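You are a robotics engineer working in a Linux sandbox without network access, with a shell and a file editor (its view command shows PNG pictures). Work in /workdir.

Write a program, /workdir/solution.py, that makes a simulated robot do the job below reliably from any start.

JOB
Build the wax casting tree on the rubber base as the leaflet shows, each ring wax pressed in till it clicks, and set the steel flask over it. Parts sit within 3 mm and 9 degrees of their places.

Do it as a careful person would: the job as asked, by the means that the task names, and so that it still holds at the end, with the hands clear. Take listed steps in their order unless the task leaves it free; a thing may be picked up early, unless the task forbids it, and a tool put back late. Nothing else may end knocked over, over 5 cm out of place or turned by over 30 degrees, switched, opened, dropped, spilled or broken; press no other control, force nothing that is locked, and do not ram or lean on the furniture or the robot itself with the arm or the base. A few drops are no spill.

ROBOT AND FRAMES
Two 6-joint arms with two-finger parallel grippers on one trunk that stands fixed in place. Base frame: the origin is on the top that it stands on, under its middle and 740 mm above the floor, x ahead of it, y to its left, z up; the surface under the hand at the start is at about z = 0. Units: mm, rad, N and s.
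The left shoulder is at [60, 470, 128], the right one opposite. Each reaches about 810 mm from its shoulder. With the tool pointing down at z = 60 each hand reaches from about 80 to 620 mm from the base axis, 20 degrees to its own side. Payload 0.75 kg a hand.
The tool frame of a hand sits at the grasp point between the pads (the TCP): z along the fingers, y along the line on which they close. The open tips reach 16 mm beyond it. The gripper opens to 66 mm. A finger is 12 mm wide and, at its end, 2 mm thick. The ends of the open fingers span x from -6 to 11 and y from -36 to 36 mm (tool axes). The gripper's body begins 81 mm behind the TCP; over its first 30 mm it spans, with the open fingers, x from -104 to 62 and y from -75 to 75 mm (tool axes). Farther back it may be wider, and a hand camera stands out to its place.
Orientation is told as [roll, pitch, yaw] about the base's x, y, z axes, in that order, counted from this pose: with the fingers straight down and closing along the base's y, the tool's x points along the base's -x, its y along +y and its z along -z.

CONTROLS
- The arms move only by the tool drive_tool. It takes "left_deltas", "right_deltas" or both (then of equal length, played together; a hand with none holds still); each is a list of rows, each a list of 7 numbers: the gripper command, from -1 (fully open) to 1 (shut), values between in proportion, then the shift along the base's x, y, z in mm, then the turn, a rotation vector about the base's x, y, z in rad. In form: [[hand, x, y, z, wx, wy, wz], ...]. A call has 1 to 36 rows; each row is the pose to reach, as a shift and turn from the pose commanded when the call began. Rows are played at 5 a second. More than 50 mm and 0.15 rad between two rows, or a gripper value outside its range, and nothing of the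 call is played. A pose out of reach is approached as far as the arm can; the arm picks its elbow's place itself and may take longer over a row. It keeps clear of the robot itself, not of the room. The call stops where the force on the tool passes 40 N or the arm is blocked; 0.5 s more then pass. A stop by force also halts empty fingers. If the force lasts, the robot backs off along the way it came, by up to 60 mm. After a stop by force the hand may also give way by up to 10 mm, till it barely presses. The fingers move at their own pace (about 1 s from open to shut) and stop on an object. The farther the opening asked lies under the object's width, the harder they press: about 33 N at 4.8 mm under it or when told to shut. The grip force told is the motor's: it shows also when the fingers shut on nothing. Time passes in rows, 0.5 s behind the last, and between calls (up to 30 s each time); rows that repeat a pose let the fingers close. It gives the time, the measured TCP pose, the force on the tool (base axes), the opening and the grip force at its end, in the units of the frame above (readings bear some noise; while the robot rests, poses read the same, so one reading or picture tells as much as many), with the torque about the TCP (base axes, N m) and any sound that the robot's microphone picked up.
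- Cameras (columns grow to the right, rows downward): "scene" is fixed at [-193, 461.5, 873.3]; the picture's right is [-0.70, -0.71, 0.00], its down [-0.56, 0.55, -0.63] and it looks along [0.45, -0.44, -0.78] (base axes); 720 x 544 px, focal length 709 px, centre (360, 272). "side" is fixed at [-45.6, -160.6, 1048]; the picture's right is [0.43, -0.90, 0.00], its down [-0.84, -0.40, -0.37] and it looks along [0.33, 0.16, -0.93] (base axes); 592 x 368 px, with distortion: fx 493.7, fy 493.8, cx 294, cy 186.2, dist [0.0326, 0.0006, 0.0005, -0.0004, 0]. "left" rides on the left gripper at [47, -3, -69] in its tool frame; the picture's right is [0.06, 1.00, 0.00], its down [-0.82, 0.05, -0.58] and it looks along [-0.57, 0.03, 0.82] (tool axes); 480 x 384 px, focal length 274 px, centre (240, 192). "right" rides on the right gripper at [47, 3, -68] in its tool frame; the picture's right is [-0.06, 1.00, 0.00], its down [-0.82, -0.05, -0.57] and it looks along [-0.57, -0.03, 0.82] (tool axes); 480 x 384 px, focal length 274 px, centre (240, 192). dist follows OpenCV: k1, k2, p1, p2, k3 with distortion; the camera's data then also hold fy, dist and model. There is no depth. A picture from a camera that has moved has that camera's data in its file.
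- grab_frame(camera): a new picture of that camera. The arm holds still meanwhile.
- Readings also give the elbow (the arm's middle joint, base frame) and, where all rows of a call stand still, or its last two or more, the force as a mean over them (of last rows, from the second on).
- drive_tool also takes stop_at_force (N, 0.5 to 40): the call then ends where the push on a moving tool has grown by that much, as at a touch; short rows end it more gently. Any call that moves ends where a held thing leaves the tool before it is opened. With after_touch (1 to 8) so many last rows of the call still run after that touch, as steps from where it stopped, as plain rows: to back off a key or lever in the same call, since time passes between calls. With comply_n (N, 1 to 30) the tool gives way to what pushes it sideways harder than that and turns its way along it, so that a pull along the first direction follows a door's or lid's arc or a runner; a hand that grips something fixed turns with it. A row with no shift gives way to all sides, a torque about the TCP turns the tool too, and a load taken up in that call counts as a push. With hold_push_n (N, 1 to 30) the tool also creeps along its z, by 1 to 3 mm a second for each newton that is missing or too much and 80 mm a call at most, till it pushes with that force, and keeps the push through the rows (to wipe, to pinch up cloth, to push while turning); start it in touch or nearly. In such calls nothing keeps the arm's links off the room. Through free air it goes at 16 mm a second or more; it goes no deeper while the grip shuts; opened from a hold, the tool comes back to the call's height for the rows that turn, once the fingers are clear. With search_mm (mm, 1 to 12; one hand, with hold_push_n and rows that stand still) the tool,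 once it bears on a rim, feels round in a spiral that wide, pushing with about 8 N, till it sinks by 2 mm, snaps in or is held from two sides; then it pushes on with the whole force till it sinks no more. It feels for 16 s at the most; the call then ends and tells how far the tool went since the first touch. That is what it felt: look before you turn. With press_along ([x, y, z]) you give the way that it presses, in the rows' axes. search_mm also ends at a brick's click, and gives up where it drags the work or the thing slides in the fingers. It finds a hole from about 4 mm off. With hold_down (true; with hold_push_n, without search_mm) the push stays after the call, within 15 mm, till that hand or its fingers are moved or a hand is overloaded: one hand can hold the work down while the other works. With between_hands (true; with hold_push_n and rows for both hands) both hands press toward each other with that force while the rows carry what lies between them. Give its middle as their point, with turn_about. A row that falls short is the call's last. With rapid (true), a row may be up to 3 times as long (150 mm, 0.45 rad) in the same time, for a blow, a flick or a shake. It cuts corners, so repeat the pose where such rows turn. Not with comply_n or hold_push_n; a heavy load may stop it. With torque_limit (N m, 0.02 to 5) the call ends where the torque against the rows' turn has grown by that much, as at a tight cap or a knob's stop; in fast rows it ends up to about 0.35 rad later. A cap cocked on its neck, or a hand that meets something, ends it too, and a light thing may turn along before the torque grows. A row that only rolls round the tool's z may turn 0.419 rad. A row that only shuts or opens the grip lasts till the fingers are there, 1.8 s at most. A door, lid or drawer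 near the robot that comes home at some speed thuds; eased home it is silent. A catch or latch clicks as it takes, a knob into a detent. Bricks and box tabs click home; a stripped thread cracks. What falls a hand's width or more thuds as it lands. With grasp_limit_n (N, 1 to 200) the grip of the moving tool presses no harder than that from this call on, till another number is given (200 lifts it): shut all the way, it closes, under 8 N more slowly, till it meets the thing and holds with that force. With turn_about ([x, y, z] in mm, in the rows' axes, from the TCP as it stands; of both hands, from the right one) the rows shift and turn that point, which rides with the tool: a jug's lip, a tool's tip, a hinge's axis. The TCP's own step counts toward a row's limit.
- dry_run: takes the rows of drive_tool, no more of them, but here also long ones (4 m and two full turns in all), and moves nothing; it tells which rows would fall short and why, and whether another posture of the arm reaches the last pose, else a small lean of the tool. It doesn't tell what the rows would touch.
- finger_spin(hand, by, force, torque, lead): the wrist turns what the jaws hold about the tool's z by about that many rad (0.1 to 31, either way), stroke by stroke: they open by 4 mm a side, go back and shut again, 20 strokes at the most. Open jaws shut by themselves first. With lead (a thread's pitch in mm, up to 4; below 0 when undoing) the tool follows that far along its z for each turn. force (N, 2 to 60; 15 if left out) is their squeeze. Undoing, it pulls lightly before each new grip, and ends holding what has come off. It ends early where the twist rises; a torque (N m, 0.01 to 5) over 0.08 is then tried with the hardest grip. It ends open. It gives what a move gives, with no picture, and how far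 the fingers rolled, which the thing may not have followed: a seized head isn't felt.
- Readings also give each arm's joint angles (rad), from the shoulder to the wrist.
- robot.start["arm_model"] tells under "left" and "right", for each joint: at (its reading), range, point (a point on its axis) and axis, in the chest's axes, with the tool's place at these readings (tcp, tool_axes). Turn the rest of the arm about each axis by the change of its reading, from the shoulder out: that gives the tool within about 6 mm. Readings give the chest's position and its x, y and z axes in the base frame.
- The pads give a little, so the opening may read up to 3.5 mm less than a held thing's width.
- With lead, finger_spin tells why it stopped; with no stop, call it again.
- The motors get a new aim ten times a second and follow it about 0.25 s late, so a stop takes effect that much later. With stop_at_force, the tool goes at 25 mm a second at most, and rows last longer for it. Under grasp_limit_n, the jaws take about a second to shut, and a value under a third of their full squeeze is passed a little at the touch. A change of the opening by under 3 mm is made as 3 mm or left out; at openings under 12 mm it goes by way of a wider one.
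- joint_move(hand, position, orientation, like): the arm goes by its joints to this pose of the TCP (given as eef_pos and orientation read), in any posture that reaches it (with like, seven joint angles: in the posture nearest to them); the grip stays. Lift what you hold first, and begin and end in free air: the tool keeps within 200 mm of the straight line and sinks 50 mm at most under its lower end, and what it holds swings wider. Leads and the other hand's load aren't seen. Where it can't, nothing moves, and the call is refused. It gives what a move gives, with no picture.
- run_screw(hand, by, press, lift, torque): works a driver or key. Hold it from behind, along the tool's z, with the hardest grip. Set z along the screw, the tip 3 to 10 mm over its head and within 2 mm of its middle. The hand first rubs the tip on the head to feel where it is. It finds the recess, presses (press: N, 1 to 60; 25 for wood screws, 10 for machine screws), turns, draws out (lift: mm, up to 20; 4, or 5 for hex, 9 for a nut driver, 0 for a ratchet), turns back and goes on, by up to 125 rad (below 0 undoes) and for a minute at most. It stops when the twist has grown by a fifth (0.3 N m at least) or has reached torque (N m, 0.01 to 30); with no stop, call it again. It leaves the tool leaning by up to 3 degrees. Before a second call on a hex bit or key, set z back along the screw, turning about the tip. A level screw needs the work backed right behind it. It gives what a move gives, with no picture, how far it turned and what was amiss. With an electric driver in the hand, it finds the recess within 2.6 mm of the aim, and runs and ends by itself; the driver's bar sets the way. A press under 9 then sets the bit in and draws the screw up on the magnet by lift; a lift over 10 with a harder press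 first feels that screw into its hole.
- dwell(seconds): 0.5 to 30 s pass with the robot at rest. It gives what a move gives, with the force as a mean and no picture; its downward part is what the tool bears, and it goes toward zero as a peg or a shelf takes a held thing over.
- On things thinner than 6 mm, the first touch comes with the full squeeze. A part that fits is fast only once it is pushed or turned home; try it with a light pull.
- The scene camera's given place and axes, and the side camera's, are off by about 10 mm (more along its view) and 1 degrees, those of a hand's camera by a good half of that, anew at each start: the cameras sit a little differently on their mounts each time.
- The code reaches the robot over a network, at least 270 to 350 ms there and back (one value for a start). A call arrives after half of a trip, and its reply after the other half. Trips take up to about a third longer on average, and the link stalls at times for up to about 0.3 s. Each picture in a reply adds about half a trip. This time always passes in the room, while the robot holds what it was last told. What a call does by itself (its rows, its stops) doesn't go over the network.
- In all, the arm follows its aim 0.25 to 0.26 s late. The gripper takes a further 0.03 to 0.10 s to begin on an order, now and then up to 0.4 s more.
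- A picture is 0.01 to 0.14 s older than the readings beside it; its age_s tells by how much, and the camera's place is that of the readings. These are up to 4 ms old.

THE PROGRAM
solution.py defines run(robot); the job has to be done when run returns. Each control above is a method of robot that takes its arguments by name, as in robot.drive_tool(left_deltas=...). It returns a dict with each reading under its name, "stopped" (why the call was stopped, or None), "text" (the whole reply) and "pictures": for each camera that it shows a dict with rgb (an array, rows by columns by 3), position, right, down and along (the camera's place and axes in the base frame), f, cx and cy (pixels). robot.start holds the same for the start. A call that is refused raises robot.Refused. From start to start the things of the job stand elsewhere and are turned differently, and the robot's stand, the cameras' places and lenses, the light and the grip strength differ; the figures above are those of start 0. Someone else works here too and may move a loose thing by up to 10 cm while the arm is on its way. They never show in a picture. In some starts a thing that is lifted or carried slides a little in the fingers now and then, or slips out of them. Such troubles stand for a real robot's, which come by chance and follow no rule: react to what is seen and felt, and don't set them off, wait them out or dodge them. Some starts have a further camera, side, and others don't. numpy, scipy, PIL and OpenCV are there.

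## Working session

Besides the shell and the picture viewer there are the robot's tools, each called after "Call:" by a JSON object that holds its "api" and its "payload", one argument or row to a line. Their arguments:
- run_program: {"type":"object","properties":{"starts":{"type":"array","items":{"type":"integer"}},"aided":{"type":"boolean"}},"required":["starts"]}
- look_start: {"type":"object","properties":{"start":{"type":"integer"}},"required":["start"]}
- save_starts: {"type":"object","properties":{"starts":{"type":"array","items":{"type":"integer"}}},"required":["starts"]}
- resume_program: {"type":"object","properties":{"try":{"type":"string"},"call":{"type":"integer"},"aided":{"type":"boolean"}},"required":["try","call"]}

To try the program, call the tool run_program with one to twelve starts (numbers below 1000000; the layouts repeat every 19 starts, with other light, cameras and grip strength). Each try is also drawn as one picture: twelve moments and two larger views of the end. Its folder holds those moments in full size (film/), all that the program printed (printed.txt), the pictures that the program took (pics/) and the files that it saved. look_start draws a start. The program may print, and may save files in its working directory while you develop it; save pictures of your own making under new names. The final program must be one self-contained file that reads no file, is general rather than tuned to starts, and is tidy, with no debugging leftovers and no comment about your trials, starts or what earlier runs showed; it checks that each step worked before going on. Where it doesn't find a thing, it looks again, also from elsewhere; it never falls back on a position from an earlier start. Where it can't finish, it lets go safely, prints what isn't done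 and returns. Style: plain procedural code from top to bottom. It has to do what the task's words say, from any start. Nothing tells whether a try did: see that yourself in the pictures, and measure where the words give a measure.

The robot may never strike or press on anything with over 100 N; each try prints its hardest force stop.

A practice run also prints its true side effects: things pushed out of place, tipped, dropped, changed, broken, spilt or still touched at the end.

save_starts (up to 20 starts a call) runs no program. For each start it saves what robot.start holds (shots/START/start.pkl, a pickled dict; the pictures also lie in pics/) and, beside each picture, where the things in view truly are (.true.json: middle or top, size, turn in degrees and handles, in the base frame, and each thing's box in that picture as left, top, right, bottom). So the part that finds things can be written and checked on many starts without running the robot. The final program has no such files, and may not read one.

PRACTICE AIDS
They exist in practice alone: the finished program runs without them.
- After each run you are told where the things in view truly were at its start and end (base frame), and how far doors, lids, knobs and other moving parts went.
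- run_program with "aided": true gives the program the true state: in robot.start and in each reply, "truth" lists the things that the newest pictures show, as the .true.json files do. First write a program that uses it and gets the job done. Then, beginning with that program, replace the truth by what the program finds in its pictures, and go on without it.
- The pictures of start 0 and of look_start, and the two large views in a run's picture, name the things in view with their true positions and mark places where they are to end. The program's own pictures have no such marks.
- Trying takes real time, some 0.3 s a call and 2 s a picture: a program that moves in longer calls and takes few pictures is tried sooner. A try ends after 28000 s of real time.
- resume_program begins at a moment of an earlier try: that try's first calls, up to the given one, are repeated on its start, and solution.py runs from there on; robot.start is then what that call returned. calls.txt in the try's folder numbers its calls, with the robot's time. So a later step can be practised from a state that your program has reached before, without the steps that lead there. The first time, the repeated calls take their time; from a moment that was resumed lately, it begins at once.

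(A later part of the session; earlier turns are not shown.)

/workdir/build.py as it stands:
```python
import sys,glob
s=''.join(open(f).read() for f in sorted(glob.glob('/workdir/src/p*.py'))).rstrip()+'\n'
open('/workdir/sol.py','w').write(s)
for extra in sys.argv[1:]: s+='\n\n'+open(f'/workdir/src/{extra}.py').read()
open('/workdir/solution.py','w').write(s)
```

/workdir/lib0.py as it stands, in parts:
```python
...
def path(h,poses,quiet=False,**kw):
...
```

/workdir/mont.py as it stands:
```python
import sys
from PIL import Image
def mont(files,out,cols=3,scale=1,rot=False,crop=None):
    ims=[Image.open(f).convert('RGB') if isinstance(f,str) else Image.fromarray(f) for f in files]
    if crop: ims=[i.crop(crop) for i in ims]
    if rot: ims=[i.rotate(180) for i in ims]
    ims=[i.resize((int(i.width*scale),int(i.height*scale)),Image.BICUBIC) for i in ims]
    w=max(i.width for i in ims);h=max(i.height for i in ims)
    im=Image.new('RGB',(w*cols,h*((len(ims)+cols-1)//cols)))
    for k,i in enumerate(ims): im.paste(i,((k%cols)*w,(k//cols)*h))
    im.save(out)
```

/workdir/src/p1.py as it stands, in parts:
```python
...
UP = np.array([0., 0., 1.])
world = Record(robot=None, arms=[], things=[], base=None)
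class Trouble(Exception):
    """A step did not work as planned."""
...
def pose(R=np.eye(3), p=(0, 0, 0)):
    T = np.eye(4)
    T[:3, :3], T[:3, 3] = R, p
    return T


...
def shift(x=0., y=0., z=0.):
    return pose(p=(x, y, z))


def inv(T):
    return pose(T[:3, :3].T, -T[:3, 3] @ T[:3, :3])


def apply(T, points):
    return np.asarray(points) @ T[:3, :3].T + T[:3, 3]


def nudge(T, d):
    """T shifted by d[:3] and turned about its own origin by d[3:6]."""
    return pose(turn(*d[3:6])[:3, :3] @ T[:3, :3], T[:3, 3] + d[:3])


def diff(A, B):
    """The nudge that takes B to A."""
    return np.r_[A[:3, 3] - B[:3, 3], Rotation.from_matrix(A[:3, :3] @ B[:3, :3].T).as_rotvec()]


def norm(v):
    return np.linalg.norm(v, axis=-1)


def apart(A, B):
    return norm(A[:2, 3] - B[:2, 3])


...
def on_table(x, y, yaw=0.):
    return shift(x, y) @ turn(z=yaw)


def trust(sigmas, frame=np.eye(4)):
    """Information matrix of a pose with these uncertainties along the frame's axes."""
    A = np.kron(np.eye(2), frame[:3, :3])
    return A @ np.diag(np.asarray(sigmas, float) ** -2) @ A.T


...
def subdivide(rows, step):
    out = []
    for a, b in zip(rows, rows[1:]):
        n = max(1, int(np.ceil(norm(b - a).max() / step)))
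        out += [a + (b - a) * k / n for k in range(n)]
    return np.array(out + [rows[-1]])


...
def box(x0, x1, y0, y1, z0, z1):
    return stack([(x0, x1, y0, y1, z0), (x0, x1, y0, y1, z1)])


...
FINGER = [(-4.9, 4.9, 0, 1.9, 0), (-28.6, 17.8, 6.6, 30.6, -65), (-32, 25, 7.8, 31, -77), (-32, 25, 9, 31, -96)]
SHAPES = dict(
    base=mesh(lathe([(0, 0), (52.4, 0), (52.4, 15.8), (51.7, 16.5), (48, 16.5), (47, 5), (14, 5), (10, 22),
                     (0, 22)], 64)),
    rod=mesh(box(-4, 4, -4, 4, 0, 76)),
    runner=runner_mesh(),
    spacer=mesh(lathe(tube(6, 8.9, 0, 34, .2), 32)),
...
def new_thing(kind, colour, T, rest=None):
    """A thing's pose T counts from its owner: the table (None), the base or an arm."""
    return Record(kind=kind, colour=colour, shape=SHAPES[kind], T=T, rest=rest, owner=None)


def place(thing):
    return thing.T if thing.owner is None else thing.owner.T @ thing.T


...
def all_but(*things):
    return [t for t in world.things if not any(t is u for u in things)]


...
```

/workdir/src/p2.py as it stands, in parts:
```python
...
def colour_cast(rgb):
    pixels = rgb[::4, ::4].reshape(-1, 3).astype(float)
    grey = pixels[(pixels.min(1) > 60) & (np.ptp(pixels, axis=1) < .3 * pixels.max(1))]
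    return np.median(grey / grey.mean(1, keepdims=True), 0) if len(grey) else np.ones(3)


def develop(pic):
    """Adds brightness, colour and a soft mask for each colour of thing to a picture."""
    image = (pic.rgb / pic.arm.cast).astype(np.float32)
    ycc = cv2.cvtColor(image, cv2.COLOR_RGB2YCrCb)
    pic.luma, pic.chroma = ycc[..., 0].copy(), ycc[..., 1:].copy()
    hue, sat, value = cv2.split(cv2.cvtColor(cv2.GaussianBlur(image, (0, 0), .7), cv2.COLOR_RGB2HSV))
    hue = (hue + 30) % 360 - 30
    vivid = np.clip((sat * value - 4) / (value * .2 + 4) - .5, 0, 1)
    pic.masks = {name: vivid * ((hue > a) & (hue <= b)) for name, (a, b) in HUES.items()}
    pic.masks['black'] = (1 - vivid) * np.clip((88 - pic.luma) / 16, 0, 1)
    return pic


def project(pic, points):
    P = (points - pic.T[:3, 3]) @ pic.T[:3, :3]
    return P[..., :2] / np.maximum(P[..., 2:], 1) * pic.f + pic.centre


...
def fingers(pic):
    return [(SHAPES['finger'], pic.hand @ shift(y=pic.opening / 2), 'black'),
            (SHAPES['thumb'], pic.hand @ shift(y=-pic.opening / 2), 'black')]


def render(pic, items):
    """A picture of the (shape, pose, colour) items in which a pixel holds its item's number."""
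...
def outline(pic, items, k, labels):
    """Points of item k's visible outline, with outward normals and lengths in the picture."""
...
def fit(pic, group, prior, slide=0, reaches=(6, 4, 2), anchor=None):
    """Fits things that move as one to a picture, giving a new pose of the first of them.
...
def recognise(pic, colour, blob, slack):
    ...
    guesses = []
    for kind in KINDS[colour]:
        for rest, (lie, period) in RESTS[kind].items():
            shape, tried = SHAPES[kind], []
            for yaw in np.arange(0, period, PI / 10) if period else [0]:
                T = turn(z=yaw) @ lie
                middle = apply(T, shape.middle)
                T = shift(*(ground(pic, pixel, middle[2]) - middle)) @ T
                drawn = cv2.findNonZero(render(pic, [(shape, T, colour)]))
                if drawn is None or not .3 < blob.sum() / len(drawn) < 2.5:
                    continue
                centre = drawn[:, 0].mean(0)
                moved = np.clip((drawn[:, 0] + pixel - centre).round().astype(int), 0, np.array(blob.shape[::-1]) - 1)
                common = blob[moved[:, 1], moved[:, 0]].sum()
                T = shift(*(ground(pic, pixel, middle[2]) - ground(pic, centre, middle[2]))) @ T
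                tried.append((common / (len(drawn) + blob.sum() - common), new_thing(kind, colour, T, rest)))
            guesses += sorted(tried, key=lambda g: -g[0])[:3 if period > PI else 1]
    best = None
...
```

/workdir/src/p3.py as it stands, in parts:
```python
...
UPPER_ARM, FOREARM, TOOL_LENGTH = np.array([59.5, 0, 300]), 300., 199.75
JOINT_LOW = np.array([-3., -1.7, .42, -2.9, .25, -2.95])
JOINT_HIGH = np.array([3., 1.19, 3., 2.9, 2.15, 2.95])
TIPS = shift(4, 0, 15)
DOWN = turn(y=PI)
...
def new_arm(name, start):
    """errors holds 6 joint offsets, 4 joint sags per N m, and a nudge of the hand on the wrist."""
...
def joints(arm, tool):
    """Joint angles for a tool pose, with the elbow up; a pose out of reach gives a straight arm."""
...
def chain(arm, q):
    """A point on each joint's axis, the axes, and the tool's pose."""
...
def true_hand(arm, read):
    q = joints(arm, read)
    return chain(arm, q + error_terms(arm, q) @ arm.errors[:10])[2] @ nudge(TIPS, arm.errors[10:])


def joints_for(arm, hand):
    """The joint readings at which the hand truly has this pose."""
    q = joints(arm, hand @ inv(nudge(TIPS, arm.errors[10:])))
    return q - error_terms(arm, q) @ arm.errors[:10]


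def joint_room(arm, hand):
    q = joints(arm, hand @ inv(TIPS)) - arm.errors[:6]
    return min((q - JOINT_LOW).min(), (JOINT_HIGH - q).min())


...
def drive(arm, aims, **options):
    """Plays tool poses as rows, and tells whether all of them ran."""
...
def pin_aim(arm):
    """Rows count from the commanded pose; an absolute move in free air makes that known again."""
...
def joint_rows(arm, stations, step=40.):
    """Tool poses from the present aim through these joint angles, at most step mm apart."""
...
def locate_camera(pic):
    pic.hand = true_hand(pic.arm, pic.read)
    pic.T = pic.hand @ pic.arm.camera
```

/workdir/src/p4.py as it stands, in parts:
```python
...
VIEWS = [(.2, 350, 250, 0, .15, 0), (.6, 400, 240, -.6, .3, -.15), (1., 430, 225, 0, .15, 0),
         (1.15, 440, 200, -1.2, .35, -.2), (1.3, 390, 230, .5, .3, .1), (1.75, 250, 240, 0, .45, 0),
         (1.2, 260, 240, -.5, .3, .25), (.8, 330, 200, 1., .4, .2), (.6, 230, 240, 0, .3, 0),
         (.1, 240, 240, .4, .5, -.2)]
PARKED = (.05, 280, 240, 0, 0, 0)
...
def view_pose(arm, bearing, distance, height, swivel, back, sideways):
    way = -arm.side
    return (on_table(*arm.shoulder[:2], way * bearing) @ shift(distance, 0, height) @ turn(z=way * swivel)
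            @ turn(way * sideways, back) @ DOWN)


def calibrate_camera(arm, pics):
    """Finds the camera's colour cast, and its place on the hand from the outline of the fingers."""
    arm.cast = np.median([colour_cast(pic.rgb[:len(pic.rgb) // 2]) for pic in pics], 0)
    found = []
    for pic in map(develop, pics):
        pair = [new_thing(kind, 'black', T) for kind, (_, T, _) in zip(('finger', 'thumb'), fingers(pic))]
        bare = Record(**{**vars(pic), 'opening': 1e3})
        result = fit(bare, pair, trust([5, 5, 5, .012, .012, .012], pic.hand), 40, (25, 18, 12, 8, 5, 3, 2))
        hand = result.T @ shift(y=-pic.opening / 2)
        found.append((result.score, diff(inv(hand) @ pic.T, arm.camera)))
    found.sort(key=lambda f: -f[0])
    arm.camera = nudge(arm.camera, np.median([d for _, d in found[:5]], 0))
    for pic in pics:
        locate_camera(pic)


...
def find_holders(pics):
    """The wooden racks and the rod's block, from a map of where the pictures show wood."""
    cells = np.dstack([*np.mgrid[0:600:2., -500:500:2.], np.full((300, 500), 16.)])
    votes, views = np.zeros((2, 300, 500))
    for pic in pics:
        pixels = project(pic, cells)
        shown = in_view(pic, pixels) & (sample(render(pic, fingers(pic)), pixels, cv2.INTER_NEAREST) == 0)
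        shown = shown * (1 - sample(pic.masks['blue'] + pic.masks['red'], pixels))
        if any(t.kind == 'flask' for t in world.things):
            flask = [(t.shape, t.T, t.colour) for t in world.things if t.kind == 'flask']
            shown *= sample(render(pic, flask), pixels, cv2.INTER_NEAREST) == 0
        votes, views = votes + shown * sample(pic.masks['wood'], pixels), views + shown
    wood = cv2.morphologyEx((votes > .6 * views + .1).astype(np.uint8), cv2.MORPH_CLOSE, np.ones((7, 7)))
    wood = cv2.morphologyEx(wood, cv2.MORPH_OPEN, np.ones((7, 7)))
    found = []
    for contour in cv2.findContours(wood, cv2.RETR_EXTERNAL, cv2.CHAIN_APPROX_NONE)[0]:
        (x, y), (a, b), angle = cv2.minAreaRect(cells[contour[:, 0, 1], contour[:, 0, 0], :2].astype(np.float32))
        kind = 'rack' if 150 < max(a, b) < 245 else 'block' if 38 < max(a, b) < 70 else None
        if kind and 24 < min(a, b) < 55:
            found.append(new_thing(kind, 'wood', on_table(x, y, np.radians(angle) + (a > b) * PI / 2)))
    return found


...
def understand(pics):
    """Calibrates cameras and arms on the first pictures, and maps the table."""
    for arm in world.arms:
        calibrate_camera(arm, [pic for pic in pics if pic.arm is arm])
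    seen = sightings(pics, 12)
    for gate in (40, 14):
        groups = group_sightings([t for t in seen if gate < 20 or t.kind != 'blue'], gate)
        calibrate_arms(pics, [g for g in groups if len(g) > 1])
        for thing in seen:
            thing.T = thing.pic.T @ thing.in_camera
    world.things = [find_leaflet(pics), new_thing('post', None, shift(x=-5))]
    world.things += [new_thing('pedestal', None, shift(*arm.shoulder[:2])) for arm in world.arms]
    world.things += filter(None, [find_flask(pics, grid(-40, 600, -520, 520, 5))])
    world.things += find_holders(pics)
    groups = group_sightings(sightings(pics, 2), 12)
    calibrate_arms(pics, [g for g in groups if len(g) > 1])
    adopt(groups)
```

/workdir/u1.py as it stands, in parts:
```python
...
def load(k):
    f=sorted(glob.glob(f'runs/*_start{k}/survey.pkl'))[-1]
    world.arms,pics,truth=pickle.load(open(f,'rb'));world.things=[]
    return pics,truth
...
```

```bash
cd /workdir && export OMP_NUM_THREADS=1 OPENBLAS_NUM_THREADS=1; (python3 u1.py 3 4 5 7 8 9 10 11 > /tmp/a.txt 2>&1 &  python3 u1.py 12 13 14 15 16 17 18 > /tmp/b.txt 2>&1; wait); cat /tmp/a.txt /tmp/b.txt | grep -v array
```

```text
3 21s bas:3.1 rod:4.2/21 run:3.6/0 spa:2.6 run:6.6/-0 fla:5.1 blu:5.7/-5 blu:5.5/1 blu:5.3/1 blu:4.8/-10 gre:1.2/0 gre:2.7/1 gre:1.9/2 gre:2.1/-0 pur:4.7/-0 lea:3.3 ['b', 'r', 'r']
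4 22s bas:2.6 rod:1.1/-2 run:4.6/0 spa:2.6 run:4.5/0 fla:2.8 blu:5.2/4 blu:4.6/5 blu:4.8/-0 blu:4.2/-5 gre:2.4/0 gre:3.9/-0 gre:3.8/0 gre:2.3/-0 pur:2.0/0 lea:3.7 ['b', 'r', 'r']
5 20s bas:1.6 rod:14.2/-31 run:2.3/-0 spa:1.5 run:2.2/0 fla:2.2 blu:0.8/-5 blu:0.9/-5 blu:1.0/1 blu:1.4/9 gre:2.4/-0 gre:3.0/1 gre:2.6/-0 gre:3.0/1 pur:3.7/0 lea:7.5 ['b', 'r', 'r']
7 21s bas:2.5 rod:8.8/-10 run:2.7/-0 spa:1.7 run:1.8/0 fla:3.6 blu:1.5/5 blu:1.2/-6 blu:1.4/1 blu:1.1/3 gre:1.8/2 gre:0.6/-1 gre:2.1/-1 gre:2.3/-0 pur:3.5/0 lea:9.7 ['b', 'r', 'r']
8 22s bas:6.5 rod:9.2/-12 run:8.1/1 spa:4.7 run:12.3/0 fla:4.0 blu:11.3/-0 blu:11.4/1 blu:10.7/-1 blu:9.9/-10 gre:5.2/1 gre:7.2/-1 gre:8.3/1 gre:3.6/1 pur:10.9/2 lea:5.4 ['b', 'r', 'r']
9 22s bas:1.0 rod:3.5/-1 run:4.1/1 spa:2.7 run:4.6/0 fla:4.1 blu:3.9/-2 blu:4.0/6 blu:3.3/1 blu:2.2/4 gre:1.1/-0 gre:3.9/-2 gre:4.6/0 gre:4.6/0 pur:4.9/-2 lea:9.1 ['b', 'r']
10 21s bas:1.1 rod:13.2/-17 run:1.2/-0 spa:3.9 run:0.6/-0 fla:2.8 blu:1.6/-4 blu:0.9/-12 blu:0.9/1 blu:1.8/10 gre:2.8/0 gre:3.1/2 gre:3.6/-2 gre:3.6/-1 pur:3.1/-1 lea:1.0 ['b', 'r', 'r']
11 22s bas:3.9 rod:3.9/-15 run:3.8/0 spa:3.5 run:3.2/-0 fla:2.8 blu:2.7/-1 blu:2.7/6 blu:2.5/3 blu:2.8/-9 gre:3.0/1 gre:3.2/1 gre:1.6/1 gre:2.3/0 pur:3.9/1 lea:5.4 ['b', 'r', 'r']
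12 20s bas:5.5 rod:7.6/-1 run:6.1/-1 spa:6.0 run:5.3/0 fla:5.0 blu:4.6/-1 blu:4.8/-6 blu:5.7/-1 blu:6.7/4 gre:6.2/2 gre:6.3/0 gre:5.9/1 gre:5.7/-1 purple:NONE lea:5.4 ['b', 'r']
13 21s bas:5.1 rod:10.2/-18 run:5.5/-0 spa:5.0 run:2.5/-0 fla:3.6 blu:2.7/-2 blu:2.7/-7 blu:2.8/-0 blu:3.6/2 gre:4.8/-3 gre:4.4/0 gre:5.1/-1 gre:5.6/2 pur:4.6/-1 lea:8.2 ['b', 'r', 'r']
14 21s bas:10.6 rod:17.3/37 run:9.9/1 spa:10.4 run:8.1/0 fla:12.2 blu:7.9/-4 blu:9.8/-6 blu:9.4/-0 blu:10.1/4 gre:9.6/-0 gre:10.3/1 gre:9.6/2 gre:9.7/1 pur:10.3/-2 lea:15.5 ['b', 'r', 'r']
15 21s bas:3.9 rod:10.8/-18 run:4.8/-0 spa:2.5 run:4.2/-1 fla:4.0 blu:4.1/-2 blu:3.7/-13 blu:3.2/-0 blu:4.6/-14 gre:5.4/-1 gre:6.0/-0 gre:5.6/-3 gre:5.6/-1 pur:4.0/-2 lea:4.5 ['b', 'r', 'r']
16 21s bas:2.6 rod:6.2/15 run:2.0/0 spa:1.6 run:2.4/-0 fla:2.2 blu:2.1/8 blu:1.7/8 blu:1.8/1 blu:1.6/-5 gre:3.2/-1 gre:2.8/0 gre:2.1/1 gre:3.0/-1 pur:1.5/0 lea:4.1 ['b', 'r', 'r']
17 22s bas:0.8 rod:5.0/-16 run:4.0/1 spa:3.6 run:4.3/-0 fla:1.4 blu:5.2/9 blu:5.2/9 blu:4.3/-3 blu:3.4/-4 gre:3.4/1 gre:3.1/1 gre:1.3/1 gre:3.8/1 pur:3.9/1 lea:8.3 ['b', 'r', 'r']
18 22s bas:5.4 rod:18.7/1 run:5.8/-0 spa:6.0 run:6.2/-0 fla:6.3 blu:6.6/5 blu:7.2/5 blu:6.3/1 blu:6.3/-6 gre:6.4/0 gre:5.7/-0 gre:5.6/-1 gre:5.0/0 lea:10.5 ['b', 'r', 'r']
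```

```bash
cd /workdir && cat > u2.py <<'EOF'
from u1 import *
from mont import mont
def restore(k):
    pics,truth=load(k)
    arms,th=pickle.load(open(f'shots/{k}/world.pkl','rb'))
    for a,b in zip(world.arms,arms): a.__dict__.update(b.__dict__)
    world.things=[new_thing(*t) for t in th]
    for p in pics: locate_camera(p);develop(p)
    return pics,truth
def overlay(pic,things=None,scale=1):
    im=cv2.resize(pic.rgb,None,fx=scale,fy=scale,interpolation=cv2.INTER_CUBIC)
    items=[(t.shape,place(t),t.colour) for t in (things or world.things)]+fingers(pic)
    lab=render(pic,items)
    for k in range(len(items)):
        P,n,l=outline(pic,items,k,lab)
        if len(P):
            for u in ((project(pic,P)+.5)*scale-.5).round().astype(int): im[u[1],u[0]]=(255,0,255) if items[k][2] not in('purple','red') else (0,255,255)
    return im
if __name__=='__main__':
    pics,truth=restore(int(sys.argv[1]))
    mont([overlay(pics[int(i)]) for i in sys.argv[2:]],'pics/m.png',3)
EOF
python3 u2.py 12 10 11 12 17 18 19
```

```text
(no output)
```

View /workdir/pics/m.png

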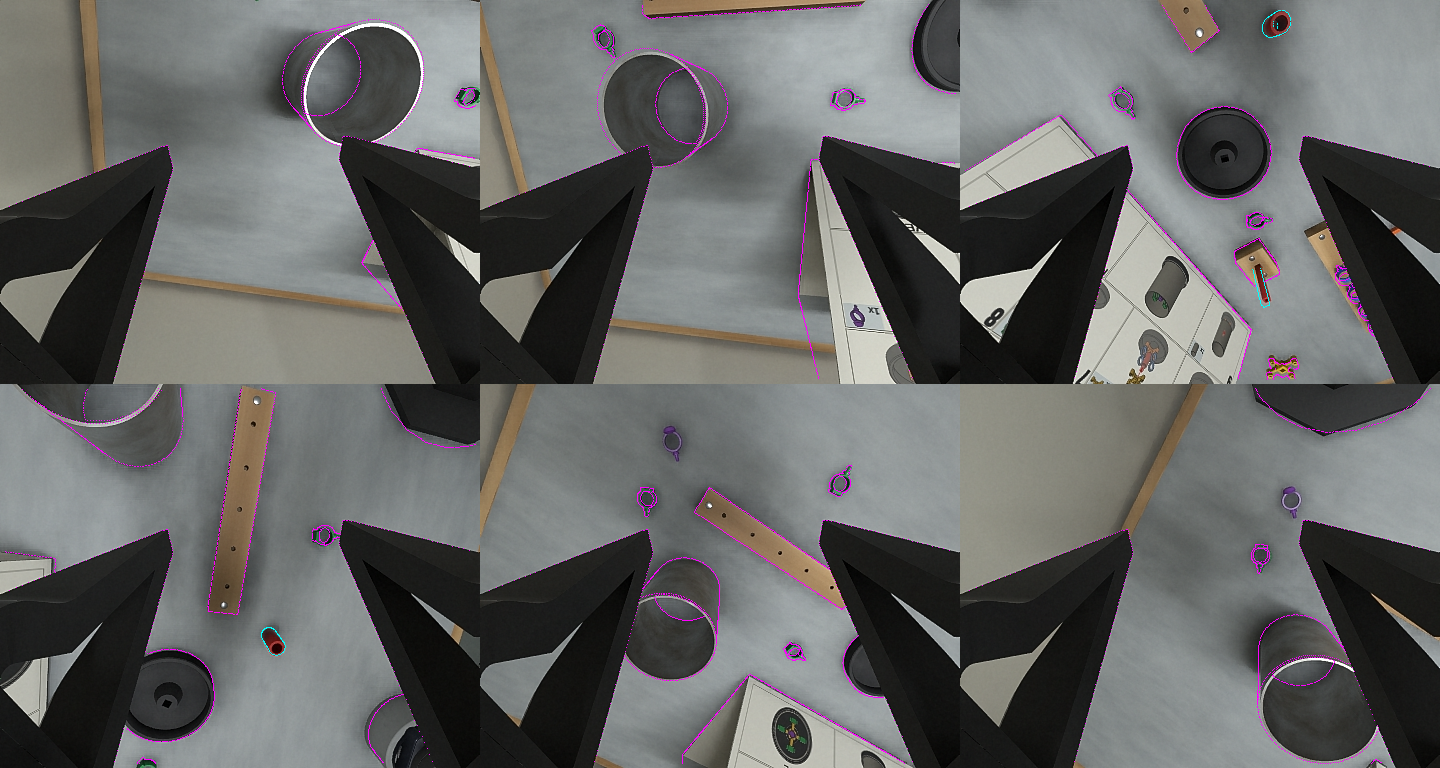

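```bash
cd /workdir && cat > u3.py <<'EOF'
from u2 import *
pics,truth=restore(12)
ims=[]
for i in(18,19):
    p=pics[i];u=project(p,np.array([240,-420,4.])).astype(int)
    sl=np.s_[u[1]-30:u[1]+30,u[0]-30:u[0]+30]
    hsv=cv2.cvtColor(cv2.GaussianBlur((p.rgb/p.arm.cast).astype(np.float32),(0,0),.7),cv2.COLOR_RGB2HSV)[sl]
    m=hsv[...,1]>.25
    print(np.percentile(hsv[...,0][m],[5,25,50,75,95]),np.percentile(hsv[...,1][m],[5,50,95]),np.median(hsv.reshape(-1,3),0).tolist(),p.arm.cast.tolist())
    ims+=[p.rgb[sl],(np.dstack([p.masks['purple'][sl],p.masks['green'][sl],p.masks['blue'][sl]])*255).astype(np.uint8)]
mont(ims,'pics/m.png',4,5)
mont([overlay(pics[i]) for i in (1,6,7,8)]+[(np.dstack([pics[i].masks['wood'],pics[i].masks['yellow'],pics[i].masks['orange']])*255).astype(np.uint8) for i in (1,6,7,8)],'pics/m2.png',4,.75)
EOF
python3 u3.py
```

```text
[273.8 275.9 277.  277.9 278.9] [0.3 0.3 0.6] [68.88973999023438, 0.012009097263216972, 103.76034545898438] [0.9722771190162495, 1.013490681292402, 1.0142364981254433]
[274.6 276.1 277.  277.8 279.8] [0.3 0.5 0.6] [202.29336547851562, 0.009328911080956459, 123.72103881835938] [0.9722771190162495, 1.013490681292402, 1.0142364981254433]
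```

View /workdir/pics/m.png

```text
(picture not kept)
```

View /workdir/pics/m2.png

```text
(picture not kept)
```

```bash
cd /workdir && cat > u4.py <<'EOF'
from u2 import *
ims=[]
for k in range(19):
    pics,truth=restore(k);s=f'{k}'
    for arm in world.arms:
        sc=[]
        for pic in [p for p in pics if p.arm is arm][:10:3]:
            pair=[new_thing(kind,'black',T) for kind,(_,T,_) in zip(('finger','thumb'),fingers(pic))]
            bare=Record(**{**vars(pic),'opening':1e3})
            r=fit(bare,pair,trust([.01]*3+[1e-5]*3),0,(2,));sc.append(round(r.score,2))
        d=diff(arm.camera,inv(TIPS)@arm.told_camera)
        s+=f' | {d[:3]} {np.degrees(d[3:])} f{pic.f:.0f} o{pic.opening} {np.array(sc)*100}'
    print(s)
EOF
python3 u4.py
```

```text
0 | [-3.7  0.3  4.1] [-0.3 -0.1 -0.1] f274 o65.9 [ 97.  98.  92. 100.] | [ 8.4  1.3 -5.2] [-0.2 -0.2  0. ] f274 o65.9 [100.  99. 100. 100.]
1 | [-4.   2.7  7. ] [-0.2  0.3 -0.1] f274 o66.1 [100. 100.  99. 100.] | [ 7.5  1.4 -9.6] [ 0.2 -0.  -0.2] f274 o66.1 [ 98. 100.  99. 100.]
2 | [-7.4  5.3 -1.7] [-0.4 -0.6  0.2] f274 o65.9 [100.  98.  95. 100.] | [ 3.9  4.7 -4.5] [-0.4 -0.2  0.4] f274 o65.9 [100.  98.  99. 100.]
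3 | [  7.6  -3.6 -15. ] [0.  0.5 0.1] f274 o65.9 [100.  99.  99. 100.] | [ 4.2  1.8 -9.2] [0.1 0.2 0.3] f274 o65.9 [ 98.  98.  99. 100.]
4 | [ 4.8 -1.2  0. ] [-0.8 -0.3  0.2] f274 o66.1 [100.  98. 100. 100.] | [-0.9 -2.5 13. ] [-0.3 -0.1  0.4] f274 o66.1 [100.  99.  94. 100.]
5 | [ 3.2 -1.7 -5.6] [-0.3  0.6 -0.6] f274 o65.9 [100. 100.  99.  99.] | [5.2 1.1 1.4] [ 0.2 -0.3  0.3] f274 o65.9 [ 99.  96.  99. 100.]
6 | [-1.2 -0.7  2.4] [-0.4  0.9  0. ] f274 o66.0 [ 99.  99.  96. 100.] | [ 7.4  3.6 -2.2] [-0.3  0.2  0.2] f274 o66.0 [100.  96. 100.  99.]
7 | [ 2.9  3.8 -0.7] [-0.3  0.6  0.2] f274 o65.9 [99. 98. 93. 99.] | [-8.3  2.1 11.5] [ 0.4  0.1 -0.5] f274 o65.9 [100.  99.  94. 100.]
8 | [ 2.7 -4.8 -5.9] [-0.6  0.4  0.3] f274 o66.0 [100. 100. 100. 100.] | [-5.   3.   9.4] [-0.2  0.1  0.4] f274 o66.0 [100.  98.  98.  99.]
9 | [-1.   3.7 -0.2] [0.5 0.  0.2] f274 o65.9 [100. 100.  95. 100.] | [-3.5 -5.   6.6] [-0.3  0.5  0.4] f274 o65.9 [ 99.  94.  94. 100.]
10 | [-0.9 -1.   6.8] [0.3 0.1 0. ] f274 o66.0 [ 99. 100.  98. 100.] | [ 1.  -3.5 -6.3] [0.2 0.4 0.3] f274 o66.0 [100.  99.  94. 100.]
11 | [-6.4  3.6  4.1] [-0.5 -0.2  0. ] f274 o66.0 [100.  97.  94. 100.] | [ 1.9  2.7 -6.4] [ 0.3 -0.5  0.3] f274 o66.0 [ 97.  99.  91. 100.]
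12 | [-9.5 -1.4 -6.1] [-0.   0.7 -1.6] f274 o66.1 [60. 63. 51. 56.] | [  5.6  -5.4 -12.6] [ 0.1  0.1 -0.1] f274 o66.1 [100. 100.  99. 100.]
13 | [-3.9 -2.7 -1.6] [-0.1  0.  -0.2] f274 o66.0 [100.  99.  93. 100.] | [ 0.8 -2.7  6.2] [ 0.7 -0.8 -0.2] f274 o66.0 [ 99. 100.  99.  99.]
14 | [ 1.4  2.6 -3.3] [ 0.2 -0.2  0.1] f274 o66.1 [100.  98.  97. 100.] | [-5.1  2.  -0.2] [ 0.4 -0.4 -0.1] f274 o66.1 [100. 100.  99. 100.]
15 | [-0.9  4.9 -5.5] [ 0.4  0.5 -0.2] f274 o66.0 [100. 100.  95. 100.] | [ -9.6   1.3 -10.9] [0.3 0.4 1.1] f274 o66.0 [49. 46. 45. 49.]
16 | [-1.  -2.  -5.8] [-0.5  0.3 -0.2] f274 o66.1 [ 99. 100.  99. 100.] | [-0.9  7.2 -2.3] [0.6 0.4 0.2] f274 o66.1 [100. 100.  99. 100.]
17 | [ 0.7  0.8 -3. ] [-0.6  0.3 -0.7] f274 o66.0 [100. 100.  98. 100.] | [ 1.8 -5.5 -1.9] [0.3 0.1 0.4] f274 o66.0 [ 98.  94.  98. 100.]
18 | [ 9.7 -1.1 -6.3] [ 0.1 -0.5 -0.2] f274 o65.9 [100. 100. 100. 100.] | [-0.8  0.5  1. ] [ 0.7 -0.6 -0.4] f274 o65.9 [ 98. 100. 100.  99.]
```

```bash
cd /workdir && python3 - <<'EOF'
import re
def sub(f,a,b):
    s=open(f).read(); assert s.count(a)==1,(f,a,s.count(a)); open(f,'w').write(s.replace(a,b))
open('ed.py','w').write('''def sub(f,a,b):
    f=f if '/' in f or '.' in f else f'/workdir/src/{f}.py'
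    s=open(f).read(); assert s.count(a)==1,(f,a,s.count(a)); open(f,'w').write(s.replace(a,b))
def redef(f,name,text):
    import re
    f=f'/workdir/src/{f}.py'; s=open(f).read()
    m=re.search(r'^def '+name+r'\\(.*?(?=^\\S|\\Z)(?<=\\n\\n\\n)',s,re.S|re.M) or re.search(r'^def '+name+r'\\(.*\\Z',s,re.S|re.M)
    assert m,name
    open(f,'w').write(s[:m.start()]+(text.strip('\\n')+'\\n\\n\\n' if text.strip() else '')+s[m.end():])
''')
from ed import *
sub('p2','(value * .2 + 4)','(value * .11 + 4)')
sub('p2',"""                drawn = cv2.findNonZero(render(pic, [(shape, T, colour)]))
""","""                holders = [(t.shape, t.T, t.colour) for t in world.things
                           if rest == 'racked' and t.colour == 'wood' and apart(t.T, T) < t.shape.radius]
                drawn = cv2.findNonZero((render(pic, [(shape, T, colour)] + holders) == 1).astype(np.uint8))
""")
redef('p4','calibrate_camera','''
def fit_fingers(pic, camera):
    """How well the fingers' outline fits, and the camera's pose on the hand that follows from it."""
    bare = Record(**{**vars(pic), 'opening': 1e3, 'T': pic.hand @ camera})
    pair = [new_thing(kind, 'black', T) for kind, (_, T, _) in zip(('finger', 'thumb'), fingers(pic))]
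    result = fit(bare, pair, trust([8, 8, 8, .01, .01, .01]), 50, (25, 18, 12, 8, 5, 3, 2))
    return result.score, inv(result.T @ shift(y=-pic.opening / 2)) @ bare.T


def calibrate_camera(arm, pics):
    """Finds the camera's colour cast and its true place on the hand."""
    arm.cast = np.median([colour_cast(pic.rgb[:len(pic.rgb) // 2]) for pic in pics], 0)
    rough = [fit_fingers(develop(pic), arm.camera @ shift(z=depth))
             for pic, depth in zip(pics, np.linspace(-22, 22, len(pics)))]
    start = pose(arm.camera[:3, :3], max(rough, key=lambda r: r[0])[1][:3, 3])
    fine = sorted((fit_fingers(pic, start) for pic in pics), key=lambda r: -r[0])
    arm.camera = nudge(start, np.median([diff(camera, start) for _, camera in fine[:7]], 0))
    for pic in pics:
        locate_camera(pic)
''')
sub('p4',"cv2.MORPH_CLOSE, np.ones((7, 7)))","cv2.MORPH_CLOSE, np.ones((15, 15)))")
sub('p4',"""[t for t in seen if gate < 20 or t.kind != 'blue']""","""[t for t in seen if t.kind not in unsure]""")
sub('p4',"for gate in (40, 14):","for gate, unsure in ((40, ('rod', 'blue')), (14, ('rod',))):")
EOF
python3 build.py; export OMP_NUM_THREADS=1 OPENBLAS_NUM_THREADS=1; (python3 u1.py 0 1 2 3 4 5 6 7 8 9 > /tmp/a.txt 2>&1 &  python3 u1.py 10 11 12 13 14 15 16 17 18 > /tmp/b.txt 2>&1; wait); cat /tmp/a.txt /tmp/b.txt | grep -v array | sed 's/blu:[^ ]* blu:[^ ]* blu:[^ ]* //; s/gre:[^ ]* gre:[^ ]* //'
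```

```text
0 23s bas:3.1 rod:3.6/42 run:1.4/1 spa:5.6 run:3.2/1 fla:5.0 blu:2.9/4 gre:3.2/-1 gre:5.3/-0 pur:5.8/0 lea:6.0 ['b', 'r', 'r']
1 23s bas:8.9 rod:8.4/-22 run:9.0/0 spa:8.4 run:7.9/-1 fla:8.1 blu:9.0/6 gre:7.8/-0 gre:7.1/-1 pur:8.8/-0 lea:12.3 ['b', 'r', 'r']
2 23s bas:0.9 rod:0.9/-9 run:0.4/-0 spa:1.7 run:0.3/-0 fla:4.1 blu:1.0/-4 gre:2.3/0 gre:1.4/0 pur:0.9/1 ['b', 'r', 'r']
3 25s bas:3.3 rod:4.3/21 run:3.8/0 spa:2.9 run:6.7/-0 fla:5.1 blu:4.9/-1 gre:2.3/1 gre:2.0/-1 pur:4.6/-1 lea:3.3 ['b', 'r', 'r']
4 26s bas:2.5 rod:4.3/38 run:4.6/0 spa:2.7 run:4.4/0 fla:2.8 blu:4.3/-5 gre:3.5/0 gre:2.3/-0 pur:2.0/1 lea:3.7 ['b', 'r', 'r']
5 24s bas:1.6 rod:1.2/-27 run:2.2/-0 spa:1.4 run:2.1/0 fla:2.2 blu:1.3/3 gre:2.8/-0 gre:2.9/-0 pur:3.6/0 lea:7.5 ['b', 'r', 'r']
6 23s bas:2.8 rod:0.9/-45 run:2.6/1 spa:3.4 run:2.5/0 fla:3.2 blu:0.6/3 gre:4.2/-0 gre:4.0/-0 pur:3.2/-1 lea:8.6 ['b', 'r', 'r']
7 22s bas:2.1 rod:2.6/42 run:2.6/-0 spa:1.7 run:1.6/0 fla:3.6 blu:1.4/4 gre:1.9/-0 gre:2.1/-0 pur:3.0/0 lea:5.6 ['b', 'r', 'r']
8 24s bas:6.4 rod:8.5/-12 run:8.0/1 spa:4.3 run:12.9/0 fla:4.0 blu:9.9/-9 gre:8.7/3 gre:3.3/1 pur:10.5/3 lea:5.4 ['b', 'r', 'r']
9 21s bas:3.7 rod:4.5/-24 run:4.9/0 spa:4.1 run:5.9/0 fla:7.2 blu:4.4/-5 gre:4.5/1 gre:5.3/-1 pur:5.1/-2 lea:2.5 ['b', 'r', 'r']
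10 24s bas:0.7 rod:1.1/45 run:1.0/-0 spa:3.6 run:0.5/-0 fla:2.8 blu:1.4/10 gre:3.2/-1 gre:2.6/-0 pur:2.4/-1 lea:5.6 ['b', 'r', 'r']
11 24s bas:3.7 rod:3.6/-9 run:3.7/0 spa:3.5 run:3.3/-0 fla:2.8 blu:2.5/-9 gre:1.7/1 gre:2.5/1 pur:4.0/1 lea:5.4 ['b', 'r', 'r']
12 24s bas:3.9 rod:3.5/-18 run:3.1/-0 spa:4.6 run:3.0/0 fla:3.2 blu:3.4/-15 gre:5.3/1 gre:4.5/0 pur:6.1/1 lea:4.9 ['b', 'r', 'r']
13 24s bas:4.8 rod:4.2/-16 run:5.2/-1 spa:4.7 run:2.7/-0 fla:3.6 blu:3.5/2 gre:4.9/-1 gre:5.6/-1 pur:4.6/-1 lea:8.2 ['b', 'r', 'r']
14 24s bas:10.2 rod:9.0/-22 run:9.5/1 spa:10.0 run:7.9/0 fla:7.3 blu:9.9/5 gre:9.3/-0 gre:9.5/1 pur:9.7/-2 lea:15.5 ['b', 'r', 'r']
15 25s bas:4.2 rod:3.4/-12 run:3.2/0 spa:2.7 run:2.7/-0 fla:5.1 blu:3.7/3 gre:3.9/0 gre:3.4/-3 pur:4.2/-1 lea:9.2 ['b', 'r', 'r']
16 24s bas:2.4 rod:2.3/18 run:2.0/0 spa:1.4 run:2.6/-0 fla:2.2 blu:1.3/-5 gre:1.9/1 gre:2.6/-1 pur:1.4/0 lea:4.1 ['b', 'r', 'r']
17 24s bas:0.9 rod:4.7/-13 run:4.2/1 spa:3.9 run:4.6/-0 fla:1.4 blu:3.6/-4 gre:1.9/1 gre:4.2/-1 pur:4.3/1 lea:8.3 ['b', 'r', 'r']
18 25s bas:6.4 rod:7.6/-7 run:6.8/-0 spa:7.9 run:7.5/-0 fla:6.3 blu:7.4/-6 gre:6.1/-1 gre:5.5/-0 lea:10.5 ['b', 'r', 'r']
```

```bash
cd /workdir
cat > src/p5.py <<'EOF'
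# ---------------------------------------------------------------- keeping clear

# Gripper rail, camera, bracket and wrist in the hand's frame, as lowest and highest corner.
HAND_BOXES = np.array([[(-34, -75, -127), (26, 75, -96)], [(26, -25, -135), (59, 25, -79)],
                       [(-108, -30, -165), (-30, 30, -116)], [(-35, -40, -245), (35, 40, -127)]], float)


def cloud_of(things):
    return np.concatenate([apply(place(t), t.shape.cloud) for t in things])


def obstacles(arm, *ignored):
    """Points on everything but what the arm holds, and on the other hand."""
    other = world.arms[arm is world.arms[0]]
    hand = np.concatenate([box(*corners.T.ravel())[::9, 0] for corners in HAND_BOXES])
    return np.r_[cloud_of(all_but(*ignored, *load(arm))), apply(other.T, hand)]


def load(arm):
    return [t for t in world.things if t.owner is arm or t.owner is not None and getattr(t.owner, 'owner', 0) is arm]


def outside(margins):
    return norm(np.maximum(margins, 0)) + np.minimum(margins.max(-1), 0)


def clearance(arm, hand, opening, points):
    """The room left around the fingers, and around the rest of the hand and the forearm."""
    origins = chain(arm, joints(arm, hand @ inv(TIPS)))[0]
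    elbow, forearm = origins[2], origins[3] - origins[2]
    tall = points[points[:, 2] > origins[3, 2] - 110] - elbow
    body = norm(tall - np.outer(np.clip(tall @ forearm / FOREARM ** 2, 0, 1), forearm)).min(initial=99) - 45
    local = apply(inv(hand), points)
    local = local[(abs(local - [-25, 0, -110]) < [125, 115, 160]).all(1)]
    for low, high in HAND_BOXES:
        body = min(body, outside(np.maximum(low - local, local - high)).min(initial=99),
                   hand[2, 3] + np.minimum(hand[2, :3] * low, hand[2, :3] * high).sum())
    x, y, z = local.T
    y = abs(y) - opening / 2
    x0, x1, y0, y1 = (np.interp(-z, [-s[4] for s in FINGER], [s[k] for s in FINGER]) for k in range(4))
    margins = np.c_[np.maximum(x0 - x, x - x1), np.maximum(y0 - y, y - y1), np.maximum(z, -96 - z)]
    return outside(margins).min(initial=99), body


def raised(arm, hand, height, inward=0.):
    """The pose at another height, drawn toward the shoulder as far as the arm's reach needs."""
    toward = np.r_[arm.shoulder[:2] - hand[:2, 3], 0]
    poses = [shift(*toward / norm(toward) * (inward + d) + (height - hand[2, 3]) * UP) @ hand
             for d in range(0, 130, 5)]
    return next((T for T in poses if joint_room(arm, T) > -.02), poses[0])


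def route_room(arm, stations, points, near):
    """The least room for the hand and its load on the way through these joint angles."""
    carried = apply(inv(arm.T), cloud_of(load(arm)))[::5] if load(arm) else np.zeros((1, 3))
    room = 99.
    for q in subdivide(np.array(stations), .09):
        hand = true_hand(arm, chain(arm, np.clip(q, JOINT_LOW, JOINT_HIGH))[2])
        cargo = apply(hand, carried)
        room = min(room, cargo[:, 2].min(), near.query(cargo, distance_upper_bound=40)[0].min(),
                   *clearance(arm, hand, arm.opening, points))
        if room < 0:
            break
    return room


def travel(arm, goal):
    """Goes up, across as low as is safe, and down to the goal."""
    points = obstacles(arm)
    near, routes = cKDTree(points), []
    lowest = max(min(arm.T[2, 3], goal[2, 3]), 40)
    for inward, height in [(d, h) for d in (0, 60, 140) for h in lowest + np.arange(0, 240, 30) if h < 330]:
        ends = [raised(arm, T, max(height, T[2, 3])) for T in (arm.T, goal)]
        poses = [ends[0], *[raised(arm, T, T[2, 3], inward) for T in ends if inward], ends[1]]
        routes.append((route_room(arm, [joints_for(arm, T) for T in poses], points, near), poses))
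        if routes[-1][0] > 24:
            break
    room, poses = max(routes, key=lambda r: r[0])
    if room < 3:
        raise Trouble('there is no clear way for the arm')
    pin_aim(arm)
    stations = [joints_for(arm, T) - DROOP for T in poses + [goal]]
    if not drive(arm, joint_rows(arm, stations, 30 if load(arm) else 42)):
        raise Trouble(f'the arm was stopped on its way: {arm.reply["stopped"]}')


DROOP = np.array([0, .018, .004, 0, 0, 0])


EOF
cat > src/dev.py <<'EOF'
import pickle as _pk, time as _tm, os as _os, sys as _sys, glob as _gl
np.set_printoptions(precision=2,suppress=True,linewidth=220)
_sys.path.insert(0,'/workdir')
class _Dev:
    def __init__(s,robot,n=0):
        s.r=robot;s.n=n;s.Refused=robot.Refused;s.start=robot.start;s.truth={};s.t0=_tm.time();s.time=0
        s.f=open('log.txt','w',buffering=1);s.c=open('replies.txt','w',buffering=1);s.note(robot.start)
    def note(s,rep):
        for t in rep.get('truth') or []: s.truth.setdefault(t['name'],[])
        if rep.get('truth'): s.last_truth=rep['truth']
    def __getattr__(s,name):
        fn=getattr(s.r,name)
        def call(**kw):
            s.n+=1;rep=fn(**kw);s.note(rep);s.time=rep.get('time',s.time)
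            if name!='grab_frame':
                h=kw.get('hand') or ('left' if 'left_deltas' in kw else 'right')
                skip=('left_','right_','chest','time','pictures','text','truth','stops so')
                extra={k:v for k,v in rep.items() if not k.startswith(skip) and v}
                opt={k:(len(v) if 'deltas' in k else v) for k,v in kw.items() if k not in('position','orientation','like','hand')}
                s.c.write(f"#{s.n} t{rep.get('time')} {name[:5]} {opt} {rep.get(h+'_eef_pos')} F{rep.get(h+'_ft_force')} o{rep.get(h+'_opening')} g{rep.get(h+'_finger_force')} {extra or ''}\n")
            return rep
        return call
def log(*a):
    if world.robot is not None and isinstance(world.robot,_Dev): print(f'#{world.robot.n}',*a,file=world.robot.f)
    else: print(*a)
def _strip():
    for t in world.things: t.shape=None
    s=_pk.dumps({k:v for k,v in vars(world).items() if k!='robot'})
    for t in world.things: t.shape=SHAPES[t.kind]
    return s
def _unstrip(s):
    vars(world).update(_pk.loads(s))
    for t in world.things: t.shape=SHAPES[t.kind]
def checkpoint(tag=''):
    open(f'ck_{world.robot.n}.pkl','wb').write(_strip());log('CHECKPOINT',tag,f'real {_tm.time()-world.robot.t0:.0f}s sim {world.robot.time:.0f}s')
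def resume(robot,folder,n):
    _unstrip(open(f'/workdir/runs/{folder}/ck_{n}.pkl','rb').read());world.robot=_Dev(robot,n)
_look=look
def look(arm):
    pic=_look(arm);pic.n=world.robot.n
    _os.makedirs('v',exist_ok=True)
    _pk.dump((arm.name,{k:v for k,v in vars(pic).items() if k not in('arm','luma','chroma','masks','rgb')},cv2.imencode('.png',pic.rgb)[1],_strip(),getattr(world.robot,'__dict__',{}).get('last_truth')),open(f'v/{pic.n}.pkl','wb'))
    return pic
def load_pic(folder,n):
    name,d,png,w,truth=_pk.load(open(f'/workdir/runs/{folder}/v/{n}.pkl','rb'));_unstrip(w)
    return develop(Record(arm=[a for a in world.arms if a.name==name][0],rgb=cv2.imdecode(png,1),truth=truth,**d))
EOF
python3 - <<'EOF'
s=open('/workdir/src/p4.py').read().rstrip()+'''


def survey():
    """Both hands look the table over from above."""
    world.arms = [new_arm(name, world.robot.start) for name in ('left', 'right')]
    for arm in world.arms:
        pin_aim(arm)
        drive(arm, joint_rows(arm, [joints_for(arm, view_pose(arm, *PARKED))]))
    pics = []
    for arm in world.arms:
        for view in VIEWS:
            drive(arm, joint_rows(arm, [joints_for(arm, view_pose(arm, *view))] * 2))
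            pics.append(look(arm))
        drive(arm, joint_rows(arm, [joints_for(arm, view_pose(arm, *PARKED))]))
    understand(pics)


'''
open('/workdir/src/p4.py','w').write(s)
EOF
cat > src/e1.py <<'EOF'
def run(robot):
    world.robot=_Dev(robot);survey();checkpoint('survey')
    base=world.base=[t for t in world.things if t.kind=='base'][0]
    arm=world.arms[1];rng=np.random.default_rng(0);data=[]
    H=on_table(*base.T[:2,3],1.2)@shift(z=85)@DOWN
    travel(arm,H);q0=joints_for(arm,H)-DROOP
    R=np.array([.02,-.045,-.03,.025,.03,.025])
    def go(tag,sts,pic=True):
        drive(arm,[chain(arm,q)[2] for q in sts]);r0=arm.read
        p=look(arm) if pic else None
        data.append(dict(tag=tag,aim=sts[-1],q=joints(arm,r0),qp=joints(arm,arm.read),n=world.robot.n,F=arm.reply['right_ft_force']))
    for tag,prof in (('fast',[1,1,0,0]),('ramp',[1,1,.66,.33,0,0]),('ease',[1,1,.5,.25,.12,.05,0,0]),('big',[2,2,1,0,0])):
        for i in range(9):
            q=q0+rng.uniform(-.003,.003,6)
            go(tag,[q+R*k for k in prof])
    for i in range(4):
        q=q0+rng.uniform(-.003,.003,6)
        go('rev',[q-R*k for k in [1,1,.66,.33,0,0]])
    for i in range(3):
        q=q0+rng.uniform(-.003,.003,6)
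        go('ramp',[q+R*k for k in [1,1,.66,.33,0,0]])
        for k in range(1,7): go('sh',[q+np.array([0,.002*k,0,0,0,0])]*2,k%3==0)
    _pk.dump(data,open('data.pkl','wb'))
EOF
python3 build.py dev e1; df -h . | tail -1
```

```text
/dev/vda        252G  2.2G   79G   3% /
```

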